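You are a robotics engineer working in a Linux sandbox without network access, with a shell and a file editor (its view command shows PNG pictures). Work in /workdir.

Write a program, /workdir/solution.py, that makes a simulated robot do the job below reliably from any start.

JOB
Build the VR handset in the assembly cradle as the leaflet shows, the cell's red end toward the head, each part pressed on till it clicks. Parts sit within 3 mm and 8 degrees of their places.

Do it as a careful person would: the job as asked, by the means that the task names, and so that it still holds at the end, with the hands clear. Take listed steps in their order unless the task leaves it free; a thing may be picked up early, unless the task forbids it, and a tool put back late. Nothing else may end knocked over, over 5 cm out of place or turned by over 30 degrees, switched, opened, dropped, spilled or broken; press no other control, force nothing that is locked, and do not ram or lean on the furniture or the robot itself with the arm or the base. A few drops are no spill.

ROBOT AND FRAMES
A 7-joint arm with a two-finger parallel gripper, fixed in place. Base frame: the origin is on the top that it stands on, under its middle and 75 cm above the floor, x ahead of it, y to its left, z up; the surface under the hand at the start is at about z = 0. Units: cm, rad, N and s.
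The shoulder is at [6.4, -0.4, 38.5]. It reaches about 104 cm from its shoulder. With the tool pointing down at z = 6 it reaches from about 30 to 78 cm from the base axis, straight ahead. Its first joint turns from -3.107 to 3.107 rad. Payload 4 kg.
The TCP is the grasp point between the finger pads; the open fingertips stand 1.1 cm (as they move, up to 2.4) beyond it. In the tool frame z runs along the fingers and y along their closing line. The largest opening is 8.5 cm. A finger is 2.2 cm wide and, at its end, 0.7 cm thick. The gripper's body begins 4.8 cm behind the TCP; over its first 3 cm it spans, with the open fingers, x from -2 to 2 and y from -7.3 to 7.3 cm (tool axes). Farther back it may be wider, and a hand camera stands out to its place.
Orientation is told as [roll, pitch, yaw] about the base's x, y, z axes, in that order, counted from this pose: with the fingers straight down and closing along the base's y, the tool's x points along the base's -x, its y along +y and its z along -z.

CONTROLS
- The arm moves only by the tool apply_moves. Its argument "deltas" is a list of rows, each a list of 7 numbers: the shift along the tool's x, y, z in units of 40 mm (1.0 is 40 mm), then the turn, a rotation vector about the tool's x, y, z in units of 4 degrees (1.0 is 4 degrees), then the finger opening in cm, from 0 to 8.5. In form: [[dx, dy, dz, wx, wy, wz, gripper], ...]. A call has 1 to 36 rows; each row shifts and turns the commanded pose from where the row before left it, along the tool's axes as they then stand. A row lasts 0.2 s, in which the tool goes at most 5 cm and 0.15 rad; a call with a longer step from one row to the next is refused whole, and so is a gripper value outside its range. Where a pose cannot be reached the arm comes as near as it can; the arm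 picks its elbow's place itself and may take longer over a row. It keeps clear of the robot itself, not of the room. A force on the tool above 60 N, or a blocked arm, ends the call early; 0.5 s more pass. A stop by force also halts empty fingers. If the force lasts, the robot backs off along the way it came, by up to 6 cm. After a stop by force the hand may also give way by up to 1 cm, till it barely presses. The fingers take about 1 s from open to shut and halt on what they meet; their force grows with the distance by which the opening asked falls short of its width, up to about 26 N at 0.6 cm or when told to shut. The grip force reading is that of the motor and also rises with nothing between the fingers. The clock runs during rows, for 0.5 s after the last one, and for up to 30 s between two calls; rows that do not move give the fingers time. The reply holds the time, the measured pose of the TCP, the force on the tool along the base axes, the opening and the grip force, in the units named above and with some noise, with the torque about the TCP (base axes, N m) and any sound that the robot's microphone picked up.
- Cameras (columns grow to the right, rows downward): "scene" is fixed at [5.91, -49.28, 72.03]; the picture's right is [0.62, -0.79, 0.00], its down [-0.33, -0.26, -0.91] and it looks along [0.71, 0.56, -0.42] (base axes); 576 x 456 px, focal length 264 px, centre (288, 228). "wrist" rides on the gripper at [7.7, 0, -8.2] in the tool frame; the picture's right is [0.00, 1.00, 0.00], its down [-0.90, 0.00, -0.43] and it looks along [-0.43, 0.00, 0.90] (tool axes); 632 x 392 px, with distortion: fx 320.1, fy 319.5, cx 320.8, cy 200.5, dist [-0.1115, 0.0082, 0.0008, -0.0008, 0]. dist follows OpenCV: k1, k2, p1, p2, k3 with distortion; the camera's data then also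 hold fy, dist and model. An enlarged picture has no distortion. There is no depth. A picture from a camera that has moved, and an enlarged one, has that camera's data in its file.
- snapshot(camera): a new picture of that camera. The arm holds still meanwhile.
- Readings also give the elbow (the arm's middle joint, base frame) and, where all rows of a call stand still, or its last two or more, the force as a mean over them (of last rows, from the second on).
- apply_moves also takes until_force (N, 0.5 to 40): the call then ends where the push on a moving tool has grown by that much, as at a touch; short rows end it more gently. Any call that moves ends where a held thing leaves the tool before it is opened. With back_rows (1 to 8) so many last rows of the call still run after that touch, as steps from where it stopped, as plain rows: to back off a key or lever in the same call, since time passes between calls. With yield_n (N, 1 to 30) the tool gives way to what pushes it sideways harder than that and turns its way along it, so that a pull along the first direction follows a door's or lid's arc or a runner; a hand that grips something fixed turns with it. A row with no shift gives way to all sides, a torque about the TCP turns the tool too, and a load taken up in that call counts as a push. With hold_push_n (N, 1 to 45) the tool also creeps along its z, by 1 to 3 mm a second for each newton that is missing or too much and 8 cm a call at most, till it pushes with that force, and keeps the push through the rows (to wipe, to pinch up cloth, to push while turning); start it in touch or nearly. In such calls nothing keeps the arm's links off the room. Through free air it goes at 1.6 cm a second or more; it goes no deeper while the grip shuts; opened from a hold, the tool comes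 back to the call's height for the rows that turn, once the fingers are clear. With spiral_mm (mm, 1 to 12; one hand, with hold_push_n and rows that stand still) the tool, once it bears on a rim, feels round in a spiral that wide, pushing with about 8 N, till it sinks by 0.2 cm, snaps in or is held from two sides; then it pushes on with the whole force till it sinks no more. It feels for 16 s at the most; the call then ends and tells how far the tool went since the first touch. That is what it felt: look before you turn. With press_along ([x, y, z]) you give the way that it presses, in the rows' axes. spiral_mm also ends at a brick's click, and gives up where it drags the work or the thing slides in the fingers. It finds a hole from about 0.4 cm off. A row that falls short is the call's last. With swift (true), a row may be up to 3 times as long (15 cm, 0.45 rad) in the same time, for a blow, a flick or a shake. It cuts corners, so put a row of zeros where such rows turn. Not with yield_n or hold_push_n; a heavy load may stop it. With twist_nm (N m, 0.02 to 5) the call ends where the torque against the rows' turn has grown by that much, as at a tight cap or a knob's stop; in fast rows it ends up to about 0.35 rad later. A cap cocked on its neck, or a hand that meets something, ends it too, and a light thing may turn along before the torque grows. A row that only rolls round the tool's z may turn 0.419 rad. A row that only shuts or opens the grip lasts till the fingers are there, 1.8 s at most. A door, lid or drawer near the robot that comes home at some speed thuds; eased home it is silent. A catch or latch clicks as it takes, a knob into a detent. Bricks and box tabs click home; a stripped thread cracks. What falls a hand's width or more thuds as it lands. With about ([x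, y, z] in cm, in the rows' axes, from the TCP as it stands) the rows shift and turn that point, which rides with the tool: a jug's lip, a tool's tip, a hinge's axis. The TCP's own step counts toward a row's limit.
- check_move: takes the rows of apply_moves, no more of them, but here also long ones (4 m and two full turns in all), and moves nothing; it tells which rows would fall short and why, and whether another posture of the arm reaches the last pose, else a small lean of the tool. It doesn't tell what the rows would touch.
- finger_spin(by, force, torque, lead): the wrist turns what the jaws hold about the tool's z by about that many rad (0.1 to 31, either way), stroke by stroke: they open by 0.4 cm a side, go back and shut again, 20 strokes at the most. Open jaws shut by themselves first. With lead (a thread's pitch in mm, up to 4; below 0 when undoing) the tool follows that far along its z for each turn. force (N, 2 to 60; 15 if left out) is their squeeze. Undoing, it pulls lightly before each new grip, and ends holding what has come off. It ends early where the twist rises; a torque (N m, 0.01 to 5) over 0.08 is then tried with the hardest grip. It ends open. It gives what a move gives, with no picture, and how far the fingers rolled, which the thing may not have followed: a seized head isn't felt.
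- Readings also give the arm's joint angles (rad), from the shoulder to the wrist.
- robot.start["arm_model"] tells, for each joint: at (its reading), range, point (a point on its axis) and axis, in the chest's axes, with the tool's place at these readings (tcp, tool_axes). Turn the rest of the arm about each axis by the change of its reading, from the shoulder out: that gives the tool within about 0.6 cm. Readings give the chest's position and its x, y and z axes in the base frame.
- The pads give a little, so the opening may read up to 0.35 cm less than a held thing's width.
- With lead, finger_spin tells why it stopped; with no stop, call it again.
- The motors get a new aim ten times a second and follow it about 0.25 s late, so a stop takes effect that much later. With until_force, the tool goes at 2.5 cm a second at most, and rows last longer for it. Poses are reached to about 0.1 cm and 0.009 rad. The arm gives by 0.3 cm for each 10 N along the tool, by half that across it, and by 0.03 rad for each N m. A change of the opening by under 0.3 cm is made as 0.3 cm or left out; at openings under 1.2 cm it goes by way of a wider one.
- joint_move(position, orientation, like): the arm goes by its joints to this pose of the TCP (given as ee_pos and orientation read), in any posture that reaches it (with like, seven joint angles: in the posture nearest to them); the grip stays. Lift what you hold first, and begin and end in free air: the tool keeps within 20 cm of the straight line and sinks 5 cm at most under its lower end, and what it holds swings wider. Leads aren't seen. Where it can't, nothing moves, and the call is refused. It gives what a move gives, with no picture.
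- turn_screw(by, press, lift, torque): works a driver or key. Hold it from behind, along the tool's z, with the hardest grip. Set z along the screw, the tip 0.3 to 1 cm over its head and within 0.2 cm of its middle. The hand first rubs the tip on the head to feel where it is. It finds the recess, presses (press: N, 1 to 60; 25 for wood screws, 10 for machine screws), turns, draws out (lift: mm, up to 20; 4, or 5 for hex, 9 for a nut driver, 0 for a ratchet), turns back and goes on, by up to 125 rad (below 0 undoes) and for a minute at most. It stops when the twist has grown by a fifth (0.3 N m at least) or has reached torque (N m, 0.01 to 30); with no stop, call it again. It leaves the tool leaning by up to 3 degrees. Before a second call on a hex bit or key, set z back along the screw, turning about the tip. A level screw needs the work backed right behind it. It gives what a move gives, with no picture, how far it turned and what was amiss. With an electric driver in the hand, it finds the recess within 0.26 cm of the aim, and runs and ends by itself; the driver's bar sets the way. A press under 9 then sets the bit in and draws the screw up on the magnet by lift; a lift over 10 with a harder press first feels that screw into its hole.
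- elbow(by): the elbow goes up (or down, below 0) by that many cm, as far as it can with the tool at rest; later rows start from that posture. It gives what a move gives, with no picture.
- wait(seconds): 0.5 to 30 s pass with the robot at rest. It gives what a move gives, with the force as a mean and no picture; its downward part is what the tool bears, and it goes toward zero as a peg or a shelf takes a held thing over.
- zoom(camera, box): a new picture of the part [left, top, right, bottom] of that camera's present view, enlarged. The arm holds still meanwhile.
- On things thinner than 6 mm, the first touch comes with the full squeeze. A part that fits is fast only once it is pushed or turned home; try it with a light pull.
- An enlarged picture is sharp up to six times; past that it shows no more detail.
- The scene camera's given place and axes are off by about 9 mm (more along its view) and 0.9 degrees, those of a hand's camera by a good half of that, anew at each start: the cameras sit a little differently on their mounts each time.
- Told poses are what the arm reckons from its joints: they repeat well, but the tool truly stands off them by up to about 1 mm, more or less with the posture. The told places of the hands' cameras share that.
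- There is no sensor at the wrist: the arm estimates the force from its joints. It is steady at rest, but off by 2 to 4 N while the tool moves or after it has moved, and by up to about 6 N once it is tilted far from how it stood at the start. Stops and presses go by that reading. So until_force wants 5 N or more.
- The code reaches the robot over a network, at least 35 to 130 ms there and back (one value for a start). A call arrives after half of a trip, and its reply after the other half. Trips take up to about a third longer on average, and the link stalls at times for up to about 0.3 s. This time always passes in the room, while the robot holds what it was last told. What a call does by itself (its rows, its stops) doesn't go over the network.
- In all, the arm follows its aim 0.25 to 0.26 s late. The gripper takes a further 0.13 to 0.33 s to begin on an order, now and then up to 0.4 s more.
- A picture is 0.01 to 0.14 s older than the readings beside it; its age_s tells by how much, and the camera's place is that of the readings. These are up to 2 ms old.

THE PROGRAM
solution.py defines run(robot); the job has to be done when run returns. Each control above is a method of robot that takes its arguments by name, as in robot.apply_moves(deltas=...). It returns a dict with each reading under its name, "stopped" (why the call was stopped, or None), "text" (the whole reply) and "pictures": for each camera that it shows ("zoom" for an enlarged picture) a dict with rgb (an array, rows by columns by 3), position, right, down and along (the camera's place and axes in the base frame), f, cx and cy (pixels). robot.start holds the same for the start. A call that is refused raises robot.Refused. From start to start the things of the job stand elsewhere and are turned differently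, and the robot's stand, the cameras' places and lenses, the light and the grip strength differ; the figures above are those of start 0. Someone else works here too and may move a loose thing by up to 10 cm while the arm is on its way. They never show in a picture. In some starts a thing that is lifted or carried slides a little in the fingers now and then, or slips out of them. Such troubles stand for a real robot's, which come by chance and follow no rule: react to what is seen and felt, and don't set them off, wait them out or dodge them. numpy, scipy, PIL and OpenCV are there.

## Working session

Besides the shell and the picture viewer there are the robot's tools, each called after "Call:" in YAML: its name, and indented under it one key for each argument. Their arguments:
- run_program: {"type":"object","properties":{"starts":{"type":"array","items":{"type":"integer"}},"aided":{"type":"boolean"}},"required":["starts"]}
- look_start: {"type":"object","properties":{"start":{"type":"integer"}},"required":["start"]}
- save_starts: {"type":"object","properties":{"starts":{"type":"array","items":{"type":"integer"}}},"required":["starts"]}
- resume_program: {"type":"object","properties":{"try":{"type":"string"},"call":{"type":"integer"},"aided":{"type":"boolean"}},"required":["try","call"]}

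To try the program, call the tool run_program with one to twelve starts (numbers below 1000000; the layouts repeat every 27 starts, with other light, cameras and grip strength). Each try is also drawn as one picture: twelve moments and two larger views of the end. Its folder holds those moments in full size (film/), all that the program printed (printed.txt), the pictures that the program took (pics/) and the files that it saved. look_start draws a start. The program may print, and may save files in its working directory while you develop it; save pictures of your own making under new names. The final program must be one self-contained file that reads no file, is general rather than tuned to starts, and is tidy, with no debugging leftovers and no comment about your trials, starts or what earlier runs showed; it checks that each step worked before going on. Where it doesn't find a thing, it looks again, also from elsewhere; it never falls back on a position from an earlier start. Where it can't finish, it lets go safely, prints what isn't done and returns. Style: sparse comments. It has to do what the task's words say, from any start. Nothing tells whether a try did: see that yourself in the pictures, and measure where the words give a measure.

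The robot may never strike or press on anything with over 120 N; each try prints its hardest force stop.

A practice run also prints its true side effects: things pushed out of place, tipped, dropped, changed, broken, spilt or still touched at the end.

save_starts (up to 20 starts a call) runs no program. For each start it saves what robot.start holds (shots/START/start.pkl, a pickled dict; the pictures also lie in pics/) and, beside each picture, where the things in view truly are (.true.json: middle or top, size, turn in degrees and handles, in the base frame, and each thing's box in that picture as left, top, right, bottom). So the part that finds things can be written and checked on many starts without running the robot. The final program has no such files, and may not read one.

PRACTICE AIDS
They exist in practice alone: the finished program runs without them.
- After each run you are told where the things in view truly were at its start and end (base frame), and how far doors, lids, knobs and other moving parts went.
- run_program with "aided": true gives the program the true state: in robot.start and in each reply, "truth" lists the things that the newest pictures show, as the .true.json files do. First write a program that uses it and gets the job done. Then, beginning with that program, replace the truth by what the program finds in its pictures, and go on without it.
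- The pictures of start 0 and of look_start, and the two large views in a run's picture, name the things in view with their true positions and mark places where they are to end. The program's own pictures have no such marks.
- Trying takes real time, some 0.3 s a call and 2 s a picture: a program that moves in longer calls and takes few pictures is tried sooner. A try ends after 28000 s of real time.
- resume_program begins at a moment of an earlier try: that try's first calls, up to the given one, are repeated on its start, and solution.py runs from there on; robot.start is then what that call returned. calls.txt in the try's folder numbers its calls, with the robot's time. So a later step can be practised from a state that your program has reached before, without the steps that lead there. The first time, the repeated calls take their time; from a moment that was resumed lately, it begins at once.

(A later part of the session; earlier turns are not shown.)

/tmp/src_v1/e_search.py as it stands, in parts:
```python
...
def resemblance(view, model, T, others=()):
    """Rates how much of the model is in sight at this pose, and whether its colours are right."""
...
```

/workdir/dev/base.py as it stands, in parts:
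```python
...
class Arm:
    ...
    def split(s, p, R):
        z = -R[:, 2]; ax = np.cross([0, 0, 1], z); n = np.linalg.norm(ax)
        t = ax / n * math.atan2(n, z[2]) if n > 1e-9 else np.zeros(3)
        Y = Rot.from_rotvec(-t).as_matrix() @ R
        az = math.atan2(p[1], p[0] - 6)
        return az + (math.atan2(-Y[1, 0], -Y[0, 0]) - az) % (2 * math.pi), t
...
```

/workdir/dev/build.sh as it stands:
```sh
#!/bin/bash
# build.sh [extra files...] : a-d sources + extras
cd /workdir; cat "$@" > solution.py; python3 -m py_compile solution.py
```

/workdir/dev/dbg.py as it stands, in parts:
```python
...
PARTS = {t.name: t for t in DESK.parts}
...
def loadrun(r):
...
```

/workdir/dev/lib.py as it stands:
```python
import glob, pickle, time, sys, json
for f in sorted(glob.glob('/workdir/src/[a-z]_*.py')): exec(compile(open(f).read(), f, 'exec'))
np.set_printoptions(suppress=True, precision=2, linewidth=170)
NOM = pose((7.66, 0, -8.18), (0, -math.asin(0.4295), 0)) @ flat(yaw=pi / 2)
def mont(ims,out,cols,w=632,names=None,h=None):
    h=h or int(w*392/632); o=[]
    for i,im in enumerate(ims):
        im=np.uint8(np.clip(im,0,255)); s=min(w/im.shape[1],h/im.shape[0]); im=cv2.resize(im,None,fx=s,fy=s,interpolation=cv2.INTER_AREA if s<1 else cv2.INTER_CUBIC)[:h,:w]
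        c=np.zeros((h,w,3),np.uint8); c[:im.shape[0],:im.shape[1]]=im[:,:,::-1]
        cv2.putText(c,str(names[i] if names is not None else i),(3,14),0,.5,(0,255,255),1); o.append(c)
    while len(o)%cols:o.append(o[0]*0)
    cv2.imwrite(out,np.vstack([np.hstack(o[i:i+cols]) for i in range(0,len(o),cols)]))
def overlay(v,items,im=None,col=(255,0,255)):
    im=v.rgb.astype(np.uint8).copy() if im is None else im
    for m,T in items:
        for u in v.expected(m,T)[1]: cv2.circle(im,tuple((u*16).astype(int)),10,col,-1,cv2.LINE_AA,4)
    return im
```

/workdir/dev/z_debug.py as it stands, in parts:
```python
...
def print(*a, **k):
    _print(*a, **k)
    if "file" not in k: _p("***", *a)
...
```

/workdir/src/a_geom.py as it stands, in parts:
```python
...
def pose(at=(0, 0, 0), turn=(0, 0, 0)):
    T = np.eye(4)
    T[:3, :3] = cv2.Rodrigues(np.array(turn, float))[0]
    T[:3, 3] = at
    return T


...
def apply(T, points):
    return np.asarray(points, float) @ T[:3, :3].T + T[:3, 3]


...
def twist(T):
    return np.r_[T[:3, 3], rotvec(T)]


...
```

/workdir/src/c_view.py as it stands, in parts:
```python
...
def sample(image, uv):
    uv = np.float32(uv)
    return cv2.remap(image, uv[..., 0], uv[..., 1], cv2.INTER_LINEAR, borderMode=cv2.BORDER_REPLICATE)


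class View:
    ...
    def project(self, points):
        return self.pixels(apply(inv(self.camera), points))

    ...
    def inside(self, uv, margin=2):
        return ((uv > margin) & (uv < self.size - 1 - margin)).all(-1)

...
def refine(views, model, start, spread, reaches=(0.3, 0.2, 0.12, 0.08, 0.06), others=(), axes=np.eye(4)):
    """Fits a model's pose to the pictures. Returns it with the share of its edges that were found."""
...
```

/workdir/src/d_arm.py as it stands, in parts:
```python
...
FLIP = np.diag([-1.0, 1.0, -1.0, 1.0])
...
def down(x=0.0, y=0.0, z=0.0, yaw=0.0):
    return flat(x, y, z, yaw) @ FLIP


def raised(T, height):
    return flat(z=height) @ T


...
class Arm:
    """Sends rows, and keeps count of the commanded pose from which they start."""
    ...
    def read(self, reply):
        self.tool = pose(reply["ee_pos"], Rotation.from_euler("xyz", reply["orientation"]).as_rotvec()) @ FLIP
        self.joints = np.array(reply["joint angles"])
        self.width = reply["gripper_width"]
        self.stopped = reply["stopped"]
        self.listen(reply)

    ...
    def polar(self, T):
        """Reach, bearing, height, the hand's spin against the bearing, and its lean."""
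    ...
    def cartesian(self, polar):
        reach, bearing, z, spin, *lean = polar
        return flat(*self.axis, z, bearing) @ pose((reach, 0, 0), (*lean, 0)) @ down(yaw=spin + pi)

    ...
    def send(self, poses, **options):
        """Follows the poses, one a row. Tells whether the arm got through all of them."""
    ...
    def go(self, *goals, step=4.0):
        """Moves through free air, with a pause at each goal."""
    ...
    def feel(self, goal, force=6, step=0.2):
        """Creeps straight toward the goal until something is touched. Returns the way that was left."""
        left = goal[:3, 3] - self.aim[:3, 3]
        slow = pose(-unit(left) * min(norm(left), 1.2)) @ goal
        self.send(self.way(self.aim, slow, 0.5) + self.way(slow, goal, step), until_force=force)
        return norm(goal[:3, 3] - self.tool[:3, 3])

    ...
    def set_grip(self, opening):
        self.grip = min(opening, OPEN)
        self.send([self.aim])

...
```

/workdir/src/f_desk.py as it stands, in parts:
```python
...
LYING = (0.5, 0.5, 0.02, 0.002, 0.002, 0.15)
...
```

View /workdir/view/a.png

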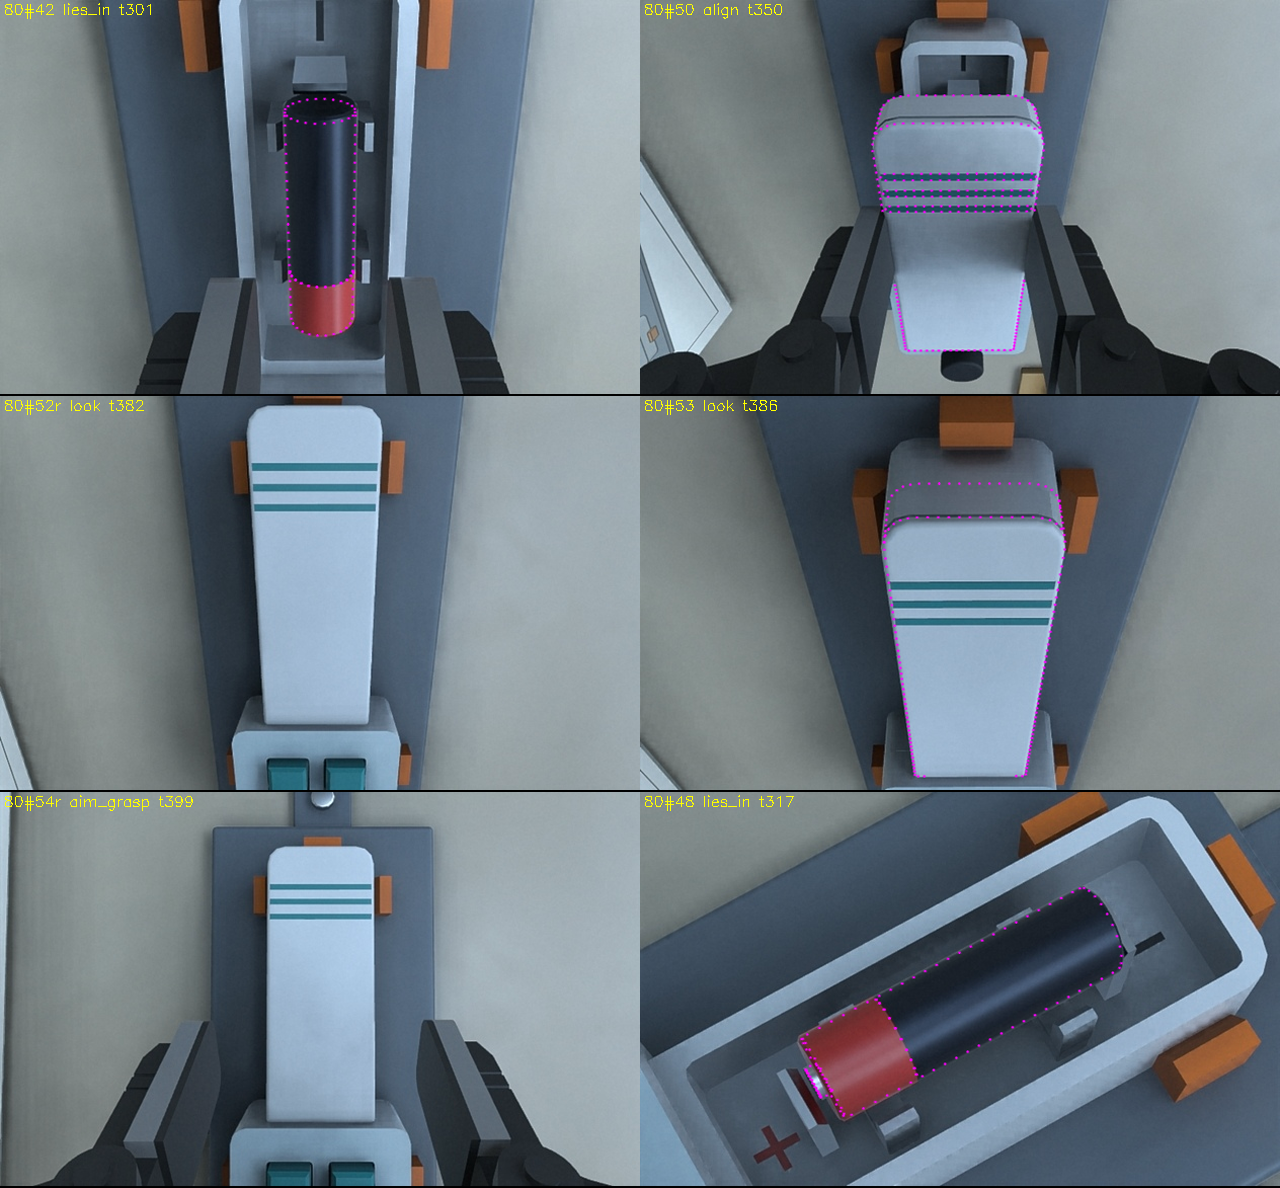

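```bash
cd /workdir && cp solution.py /tmp/solution_debug_026.py && cp -r src /tmp/src_v2 && grep -n " 35[0-9]\.\| 37[0-9]\." runs/026_start80/calls.txt | cut -d: -f2
python3 - <<'E'
exec(open('/workdir/dev/dbg.py').read().split("if __name__")[0])
vs,o,C=loadrun('80')
p=PARTS['battery cover']; T=C@p.seat
for n in (52,53,54):
    v=vs[n]
    T2,s=refine([v],p.model,T,LYING)
    sk=p.model.skin['stripe']; uv=v.project(apply(T2,sk)); uv=uv[v.inside(uv)]
    rgb=sample(v.smooth,uv[None])[0]; r,g,b=np.log((rgb+6)/(o.desk+6)).T
    print(n,round(s,2),np.percentile(g,[20,50,80]),np.percentile(r-g,[20,50,80]),np.percentile(b-g,[20,50,80]),resemblance(v,p.model,T2))
E
cat > solution.py <<'E'
def run(robot):
    print(robot.start["text"])
E
```

```text
231 351.5 s apply_moves
232 353.8 s apply_moves
233 370.9 s apply_moves
234 371.9 s apply_moves
235 372.8 s apply_moves
236 373.8 s apply_moves
237 374.7 s apply_moves
238 376.1 s apply_moves
239 377.7 s apply_moves
240 379.7 s apply_moves
241 379.8 s zoom
52 0.92 [-0.22 -0.11  0.05] [-0.65 -0.4  -0.24] [0.12 0.13 0.14] 1.0
53 0.62 [0.14 0.15 0.16] [-0.09 -0.08 -0.07] [0.1  0.11 0.11] 0.21666648983955383
54 0.97 [-0.16 -0.02  0.07] [-0.6  -0.34 -0.26] [0.12 0.13 0.14] 1.0
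```

Call:
resume_program:
  try: "026_start80"
  call: 239

```text
start 80: the program ran to its end; ended at 378 s after 0 calls; force stops 0; side effects: none; picture: runs/027_start80/film.png
truly, at the start (base frame, cm): lower shell middle [65.7, -3.6, 1.0], turned 133.0 degrees; circuit board middle [14.9, 27.5, 0.7], turned 84.0 degrees; stick module middle [32.7, 27.1, 1.2], turned -160.0 degrees; square key middle [36.1, 21.7, 1.0], turned 55.0 degrees; square key middle [47.3, 10.9, 1.0], turned 88.0 degrees; face plate middle [72.4, 17.1, 0.9], turned 34.0 degrees; thumb cap middle [25.9, 18.2, 0.8], turned 42.0 degrees; battery cell middle [43.0, 17.2, 1.3], turned -135.0 degrees; battery cover middle [81.2, -0.5, 0.8], turned -121.0 degrees; label printer plug middle [9.5, 51.5, 3.2], turned 180.0 degrees; ballpoint pen middle [28.6, 64.1, 6.4], turned -180.0 degrees; ballpoint pen middle [28.7, 66.5, 6.4], turned 180.0 degrees; pen pot middle [29.5, 65.0, 4.9], turned 180.0 degrees; label printer cord middle [10.9, 61.1, 1.6]; parts rest middle [26.5, 11.5, 0.8], turned 0.0 degrees; leaflet middle [62.0, 37.2, 14.2], turned 0.0 degrees
truly, at the end (base frame, cm): lower shell middle [50.1, 18.5, 1.6], turned 0.0 degrees; stick module middle [44.5, 18.6, 3.2], turned -91.0 degrees; square key middle [46.6, 17.5, 3.4], turned 90.0 degrees; square key middle [46.6, 19.5, 3.4], turned 90.0 degrees; face plate middle [45.5, 18.6, 2.8], turned 0.0 degrees; thumb cap middle [44.5, 18.6, 4.6], turned 43.0 degrees; battery cover middle [53.0, 18.5, 2.7], turned 0.0 degrees; leaflet middle [62.0, 37.2, 14.2], turned 0.0 degrees; parts rest middle [26.5, 11.5, 0.8], turned 0.0 degrees; blue binder middle [91.5, 18.5, 9.2], turned 0.0 degrees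; green binder middle [95.9, 18.5, 9.2], turned 0.0 degrees
truly, parts that move: right black folder cover flap turns from 0 (shut) to 180 (open) degrees: -0 at the start, -0 to -0 on the way, -0 at the end
time: 377.7
ee_pos: [54.75, 17.55, 8.06]
orientation: [0.005, -0.223, -3.141]
wrist_force: [2.0, -0.4, -1.2]
torque: [0.1, 0.4, -0.33]
gripper_width: 4.32
gripper_force: 0.0
joint angles: [0.066, 1.091, -0.48, 1.311, 0.407, 1.056, -0.597]
elbow: [43.22, 1.82, 58.11]
joints allow a turn about the tool's z of: [3.316, -4.014]
chest position: [0.0, -0.0, 38.47]
chest axes: [[1.0, 0.0, 0.0], [0.0, 1.0, 0.0], [0.0, 0.0, 1.0]]
```

```bash
cd /workdir && cat > dev/x5.py <<'E'

np.set_printoptions(suppress=True, precision=2, linewidth=200)
def run(robot):
    arm = Arm(robot)
    def show(tag, r=None):
        r = r or robot.wait(seconds=0.5); arm.read(r)
        print(tag, "err", twist(arm.tool)[:3] - arm.aim[:3, 3], "F", r["wrist_force"], "j", arm.joints, r["stopped"])
    arm.go(raised(arm.aim, 20))
    spot = lambda z: down(40, -15, z, pi - 0.4)
    arm.go(spot(30), spot(5)); arm.set_grip(0)
    for how in ("elbow0", "elbow1", "yield", "joint"):
        arm.go(spot(3.5)); arm.feel(spot(2)); show("touch")
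        arm.send([pose((0, 0.0, -0.5)) @ arm.aim] * 2); arm.send([pose((0, 0.4, 0)) @ arm.aim] * 2); show("pushed")
        try:
            if how == "elbow0": r = robot.elbow(by=0)
            if how == "elbow1": r = robot.elbow(by=0.5)
            if how == "yield": r = robot.apply_moves(deltas=[[0] * 7] * 5, yield_n=2)
            if how == "joint":
                o = Rotation.from_matrix((arm.tool @ FLIP)[:3, :3]).as_euler("xyz")
                r = robot.joint_move(position=arm.tool[:3, 3].tolist(), orientation=o.tolist(), like=arm.joints.tolist())
            arm.read(r); arm.aim = arm.tool; show(how, r); print(r["text"][-300:].split("chest axes")[-1][50:])
        except robot.Refused as e: print(how, "refused", e)
        arm.send([raised(arm.aim, 1.5)] * 3); show("lifted"); arm.aim = arm.tool
    for reach, z, lean in ((38, 22, 0), (36, 22, -0.12), (45, 30, 0)):
        try:
            arm.go(arm.cartesian((38, -0.9, 10, -0.39, 0, 0)), arm.cartesian((26, -0.3, 7, 1.26, 0, 0))); show("low")
            arm.go(arm.cartesian((40, -0.9, 9, -0.39, 0, 0))); show("back")
            arm.go(arm.cartesian((reach, -0.6, z, 0.3, 0, lean))); show("station")
        except Setback as e: show(str(e))
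        _, bearing, _, spin, *_ = arm.polar(arm.aim)
        o = Rotation.from_matrix((arm.aim @ FLIP)[:3, :3]).as_euler("xyz"); j = arm.joints
        try:
            r = robot.joint_move(position=arm.aim[:3, 3].tolist(), orientation=o.tolist(), like=[float(bearing), j[1], 0, j[3], 0, abs(j[5]), float(spin)])
            arm.read(r); show("unwound", r); arm.aim = arm.tool; print(r["text"][-300:].split("chest axes")[-1][50:], r["time"])
        except robot.Refused as e: print("refused", e)
E
dev/build.sh src/[a-e]*.py dev/x5.py
```

```text
(no output)
```

Call:
run_program:
  starts: [1]

```text
start 1: the program ran to its end; ended at 105 s after 60 calls; force stops 0; side effects: none; picture: runs/028_start1/film.png
truly, at the start (base frame, cm): lower shell middle [78.1, 16.9, 1.0], turned 23.0 degrees; circuit board middle [50.2, 5.6, 0.7], turned 43.0 degrees; square key middle [41.5, -2.3, 1.0], turned 15.0 degrees; square key middle [34.0, -5.1, 1.0], turned 19.0 degrees; face plate middle [52.4, -5.8, 0.9], turned 24.0 degrees; thumb cap middle [53.8, 20.3, 0.8], turned -36.0 degrees; battery cell middle [41.5, 5.0, 0.7], turned -31.0 degrees; battery cover middle [71.0, -3.8, 0.8], turned 160.0 degrees; leaflet middle [67.6, 30.6, 14.2], turned 1.0 degrees; parts rest middle [26.5, 6.5, 0.8], turned 0.0 degrees
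truly, at the end (base frame, cm): lower shell middle [78.1, 16.9, 1.0], turned 23.0 degrees; circuit board middle [50.2, 5.6, 0.7], turned 43.0 degrees; stick module middle [18.1, 24.0, 1.2], turned 175.0 degrees; square key middle [41.5, -2.3, 1.0], turned 15.0 degrees; square key middle [34.0, -5.1, 1.0], turned 19.0 degrees; face plate middle [52.4, -5.8, 0.9], turned 24.0 degrees; thumb cap middle [53.8, 20.3, 0.8], turned -36.0 degrees; battery cell middle [41.5, 5.0, 0.7], turned -31.0 degrees; battery cover middle [71.0, -3.8, 0.8], turned 160.0 degrees
0.0] j [-0.41  0.88 -0.01  2.12  0.02  0.15 -0.01] None
touch err [-0.01  0.    0.  ] F [0.9, 0.4, 1.5] j [-0.42  0.9  -0.    2.11  0.02  0.13 -0.01] None
pushed err [-0.01 -0.38  0.49] F [-1.6, -5.3, 12.8] j [-0.41  0.9   0.01  2.11  0.02  0.13 -0.02] None
elbow1 err [0. 0. 0.] F [-1.7, -5.2, 12.7] j [-0.41  0.9   0.01  2.11  0.02  0.13 -0.02] None
01, 0.0001, 1.0]]
lifted err [-0.04  0.36 -0.5 ] F [0.5, 0.7, 0.0] j [-0.41  0.88 -0.    2.12  0.02  0.15 -0.01] None
touch err [ 0.   -0.01  0.  ] F [0.6, 0.1, 1.1] j [-0.42  0.9  -0.01  2.11  0.03  0.13 -0.01] None
pushed err [ 0.02 -0.37  0.49] F [-3.2, -5.5, 12.8] j [-0.41  0.9   0.01  2.11  0.02  0.13 -0.01] None
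yield err [0. 0. 0.] F [1.9, 0.0, 3.4] j [-0.42  0.9  -0.01  2.11  0.03  0.13 -0.01] None
0]]
lifted err [-0.16  0.07 -0.05] F [0.2, 0.0, -0.7] j [-0.42  0.86 -0.01  2.12  0.03  0.16 -0.01] None
touch err [0. 0. 0.] F [-0.2, -0.1, 1.5] j [-0.42  0.9  -0.    2.1   0.02  0.13 -0.01] None
pushed err [ 0.   -0.38  0.49] F [-2.9, -5.6, 13.0] j [-0.41  0.9   0.01  2.11  0.02  0.13 -0.01] None
joint err [0. 0. 0.] F [-0.5, 0.1, 1.4] j [-0.41  0.9   0.01  2.11  0.02  0.13 -0.01] None
0]]
lifted err [ 0.01 -0.02 -0.02] F [-0.8, 0.6, -0.7] j [-0.41  0.86  0.01  2.11  0.02  0.16 -0.01] None
low err [-0.03 -0.02  0.  ] F [0.2, -0.1, -0.3] j [-0.24  0.75  0.09  2.48  0.61 -0.11  0.66] None
back err [-0.02 -0.01 -0.01] F [0.4, 1.1, -0.5] j [-0.83  0.75  0.11  2.02 -0.21  0.38 -0.19] None
station err [ 0.02  0.02 -0.07] F [-0.4, -0.7, -0.7] j [-0.68  0.43 -0.1   2.    0.07  0.71  0.24] None
unwound err [-0.01 -0.01  0.02] F [-0.5, 0.1, -1.1] j [-0.61  0.43 -0.02  2.    0.01  0.71  0.29] None
0]] 70.9
low err [ 0.02  0.02 -0.03] F [1.1, -1.3, 0.6] j [-0.26  0.75  0.07  2.48  0.52 -0.1   0.75] None
back err [-0.    0.02 -0.06] F [0.2, 1.1, -0.4] j [-0.79  0.75  0.16  2.03 -0.29  0.39 -0.11] None
station err [ 0.   -0.03 -0.02] F [-0.6, -0.3, -0.4] j [-0.62  0.34 -0.03  2.18  0.02  0.51  0.28] None
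unwound err [ 0.   -0.04 -0.01] F [-0.4, -0.2, -0.4] j [-0.62  0.34 -0.03  2.18  0.02  0.51  0.28] None
0]] 87.7
low err [ 0.02  0.04 -0.01] F [-0.4, 0.1, 1.8] j [-0.25  0.75  0.07  2.48  0.52 -0.1   0.74] None
back err [-0.01  0.05  0.  ] F [0.8, 0.3, -0.9] j [-0.79  0.75  0.17  2.03 -0.33  0.38 -0.07] None
station err [-0.05  0.04 -0.01] F [-0.1, 0.6, -0.7] j [-0.58  0.44  0.03  1.66 -0.02  1.05  0.31] None
unwound err [-0.05  0.03  0.  ] F [-0.1, 0.6, -0.8] j [-0.58  0.44  0.03  1.66 -0.02  1.05  0.31] None
0]] 104.5
```

```bash
cd /workdir && cat > dev/x5.py <<'E'

np.set_printoptions(suppress=True, precision=2, linewidth=200)
def run(robot):
    arm = Arm(robot)
    def show(tag, r=None):
        r = r or robot.wait(seconds=0.5); arm.read(r)
        print(tag, r["time"], "j", arm.joints, r["stopped"])
    arm.go(raised(arm.aim, 20))
    arm.go(down(40, -15, 30, pi - 0.4))
    for reach, z, lean, sign in ((38, 22, 0, 1), (36, 22, -0.12, -1), (45, 30, 0, 1)):
        try:
            arm.go(arm.cartesian((38, -0.6 - .3 * sign, 10, -0.39 * sign, 0, 0)), arm.cartesian((26, -0.6 + .3 * sign, 7, 1.26 * sign, 0, 0)))
            o = Rotation.from_matrix((arm.aim @ FLIP)[:3, :3]).as_euler("xyz"); j = arm.joints
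            r = robot.joint_move(position=arm.aim[:3, 3].tolist(), orientation=o.tolist(), like=[-.6 + .16 * sign, .77, -.18 * sign, 2.48, 2.19 * sign, .16, -.94 * sign]); show("low", r)
            arm.go(arm.cartesian((40, -0.6 - .5 * sign, 9, -0.39 * sign, 0, 0))); show("back")
            arm.go(arm.cartesian((reach, -0.6, z, 0.3 * sign, 0, lean))); show("station")
        except (Setback, robot.Refused) as e: show(str(e))
        _, bearing, _, spin, *_ = arm.polar(arm.aim)
        o = Rotation.from_matrix((arm.aim @ FLIP)[:3, :3]).as_euler("xyz"); j = arm.joints
        try:
            r = robot.joint_move(position=arm.aim[:3, 3].tolist(), orientation=o.tolist(), like=[float(bearing), j[1], 0, j[3], 0, abs(j[5]), float(spin)])
            arm.read(r); show("unwound", r); arm.aim = arm.tool
        except robot.Refused as e: print("refused", e)
E
dev/build.sh src/[a-e]*.py dev/x5.py
```

```text
(no output)
```

Call:
run_program:
  starts: [1]

```text
start 1: the program ran to its end; ended at 98 s after 23 calls; force stops 0; side effects: none; picture: runs/029_start1/film.png
truly, at the start (base frame, cm): lower shell middle [78.1, 16.9, 1.0], turned 23.0 degrees; circuit board middle [50.2, 5.6, 0.7], turned 43.0 degrees; square key middle [41.5, -2.3, 1.0], turned 15.0 degrees; square key middle [34.0, -5.1, 1.0], turned 19.0 degrees; face plate middle [52.4, -5.8, 0.9], turned 24.0 degrees; thumb cap middle [53.8, 20.3, 0.8], turned -36.0 degrees; battery cell middle [41.5, 5.0, 0.7], turned -31.0 degrees; battery cover middle [71.0, -3.8, 0.8], turned 160.0 degrees; leaflet middle [67.6, 30.6, 14.2], turned 1.0 degrees; parts rest middle [26.5, 6.5, 0.8], turned 0.0 degrees
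truly, at the end (base frame, cm): lower shell middle [78.1, 16.9, 1.0], turned 23.0 degrees; circuit board middle [50.2, 5.6, 0.7], turned 43.0 degrees; square key middle [41.5, -2.3, 1.0], turned 15.0 degrees; square key middle [25.5, -8.0, 1.0], turned 20.0 degrees; face plate middle [52.4, -5.8, 0.9], turned 24.0 degrees; thumb cap middle [53.8, 20.3, 0.8], turned -36.0 degrees; battery cell middle [41.5, 5.0, 0.7], turned -31.0 degrees; battery cover middle [71.0, -3.8, 0.8], turned 160.0 degrees
low 18.9 j [-0.46  0.77 -0.2   2.47  2.13  0.17 -0.87] None
back 24.6 j [-0.5   0.95  0.92  2.04  2.   -0.79 -2.48] None
station 28.2 j [ 0.07  0.57  0.95  2.02  2.52 -0.86 -2.21] None
unwound 37.4 j [-0.71  0.44 -0.15  1.99  0.1   0.72  0.2 ] None
low 48.0 j [-0.74  0.76  0.21  2.48 -2.09  0.17  0.83] None
back 53.6 j [-0.67  0.99 -0.89  2.   -1.97 -0.79  2.48] None
station 57.7 j [-1.31  0.53 -0.96  2.16 -2.39 -0.68  2.08] None
unwound 66.2 j [-0.74  0.34 -0.16  2.18  0.11  0.5  -0.41] None
low 75.8 j [-0.45  0.77 -0.2   2.47  2.08  0.16 -0.82] None
back 81.4 j [-0.5   0.95  0.92  2.05  1.99 -0.79 -2.48] None
station 85.1 j [ 0.03  0.58  0.98  1.68  2.62 -1.17 -2.35] None
unwound 98.3 j [-0.7   0.44 -0.14  1.65  0.07  1.05  0.24] None
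```

```bash
cd /workdir && grep -B7 -A14 "cell is not in" runs/026_start78/trace.txt | grep -v recognise | cut -c1-170; echo; grep -h "lies_in.*cell" runs/026*/trace.txt | cut -c1-150; echo; grep -h -A1 "insert feel" runs/026*/trace.txt | grep -B1 SPIRAL | cut -c1-100; grep -h "left the tool" runs/02[2-6]*/trace.txt | grep -v '\*\*\*' | cut -c1-120
```

```text
  310 set_grip z2.72 F[0.4, 0.5, -0.7] w1.37 g42.5 CLICK   
  315 fit at [54.95  0.54  7.11 -0.55  0.    0.  ] j [ 0.39  1.   -0.27  1.46 -2.81 -0.73  2.35]
  315 in_hand #41 cell 0.80 slip [-0.05  0.02 -0.   -0.   -0.11 -0.26]
  315 shell #41 0.83 [-0.15 -0.11  0.   -0.01 -0.02 -0.33]
  319 insert feel left 0.08 z4.86 F[1.4, -0.4, 0.3] w1.37 g42.7 
  320 set_grip z4.86 F[1.3, -0.3, 0.4] w2.05 g0.1    
  322 lies_in #42 cell 0.79 [52.65 28.37  1.86] y-0.7 t1.1 d [-0.19  0.05  0.41 -0.03  1.16 -0.24]
  322 *** cell: the cell is not in its seat
  324 untangle at [33.22  0.55 19.95 -0.56  0.   -0.35] j [ 0.54  0.3   0.    2.51 -2.38  0.01  1.83]
  332 UNWIND [ 0.54  0.3   0.    2.5  -2.38  0.01  1.83]
  336 look at [55.57  0.54 30.66 -0.54 -0.    0.  ] j [ 0.4   0.68 -0.25  1.23 -2.98 -1.26  2.48]
  336 sight cell ['0.27 [49.52 29.88]', '0.25 [52.31 28.31]', '0.25 [52.31 28.31]']
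  339 look at [49.75  0.64 10.02 -0.64  0.    0.  ] j [ 0.41  0.89 -0.38  1.67 -2.67 -0.68  2.11]

  553 lies_in #69 cell 0.60 [ 47.01 -20.8    1.85] y-44.9 t0.8 d [ 0.1   0.05  0.4  -0.    0.82  0.28]
  271 lies_in #36 cell 0.81 [47.62 18.44  1.86] y-0.1 t1.0 d [-0.21  0.02  0.4   0.01  0.99 -0.16]
  238 lies_in #33 cell 0.80 [47.59 28.4   1.86] y-0.4 t1.2 d [-0.25 -0.04  0.4   0.03  1.22 -0.01]
  362 lies_in #55 cell 0.83 [47.75 23.51  1.85] y0.1 t0.9 d [-0.26  0.    0.4   0.01  0.9  -0.03]
  294 lies_in #36 cell 0.81 [46.77 -6.48  1.86] y-45.2 t1.2 d [-0.21 -0.02  0.4  -0.    1.18 -0.04]
  277 lies_in #34 cell 0.57 [38.09 23.49  1.86] y0.4 t0.3 d [ 0.12 -0.03  0.4   0.03 -0.26  0.83]
  290 lies_in #43 cell 0.67 [48.04 18.49  1.86] y0.6 t0.6 d [ 0.1  -0.04  0.4   0.01 -0.6   0.55]
  227 lies_in #33 cell 0.82 [52.68 23.61  1.86] y-0.8 t1.1 d [-0.24  0.06  0.4   0.01  1.15 -0.46]
  322 lies_in #42 cell 0.79 [52.65 28.37  1.86] y-0.7 t1.1 d [-0.19  0.05  0.41 -0.03  1.16 -0.24]
  344 lies_in #46 cell 0.51 [52.84 28.48  1.85] y-0.6 t0.1 d [-0.15  0.03  0.4  -0.01  0.13 -0.44]
  301 lies_in #42 cell 0.72 [52.59 18.52  1.86] y-0.5 t1.1 d [-0.27  0.04  0.41  0.01  1.09 -0.35]
  317 lies_in #48 cell 0.80 [52.88 18.46  1.86] y-0.8 t0.2 d [-0.07 -0.12  0.41  0.14 -0.16 -0.86]
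  356 lies_in #41 cell 0.56 [ 42.01 -28.54   1.85] y-180.0 t0.6 d [ 0.07  0.05  0.4   0.    0.58 -0.12]

  235 insert feel left 1.71 z6.17 F[0.5, 1.2, -1.0] w2.68 g33.6 
  253 SPIRAL z4.85 F[3.4, -0.9, 6.5] w2.68 g34.0  'time: 253.2\nee_pos: [42.49, -16.21, 4.85]\norien
--
  266 insert feel left 1.45 z5.95 F[-1.2, -0.9, 1.7] w3.6 g30.0 
  271 SPIRAL z5.03 F[-1.5, 0.2, 1.8] w3.6 g29.7  'time: 271.3\nee_pos: [48.05, 28.42, 5.03]\norienta
--
  344 insert feel left 1.50 z5.90 F[-0.5, 3.5, 0.4] w3.6 g26.2 
  356 SPIRAL z5.38 F[1.6, 3.5, -1.8] w3.6 g25.7  'time: 356.0\nee_pos: [47.07, -6.86, 5.38]\norienta
--
  274 insert feel left 1.44 z5.87 F[-0.8, -0.3, 2.7] w3.58 g26.9 
  277 SPIRAL z4.94 F[0.1, 0.4, 1.0] w3.58 g26.5  'time: 276.7\nee_pos: [53.12, 23.63, 4.94]\norienta
--
  387 insert feel left 0.76 z5.18 F[1.9, 0.7, 0.6] w3.61 g42.7 
  395 SPIRAL z5.24 F[2.7, 0.0, 0.5] w3.61 g42.8  'time: 395.0\nee_pos: [52.97, 28.29, 5.24]\norienta
--
  354 insert feel left 1.14 z5.83 F[1.0, -1.9, 0.1] w3.59 g33.4 
  371 SPIRAL z5.11 F[6.0, 10.9, 7.0] w3.59 g33.6  'time: 370.9\nee_pos: [54.28, 18.3, 5.11]\norienta
  93 go z6.45 F[-0.4, 0.4, -0.2] w0.0 g27.5   stopped in row 19: the held thing left the tool; the commanded pose is now
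  95 go z7.93 F[-2.6, 1.8, -1.7] w0.0 g14.0   stopped in row 22: the held thing left the tool; the commanded pose is now
  204 go z7.49 F[0.1, 0.8, 0.7] w1.96 g1.2 CLICK  stopped in row 10: the held thing left the tool; the commanded pose is
```

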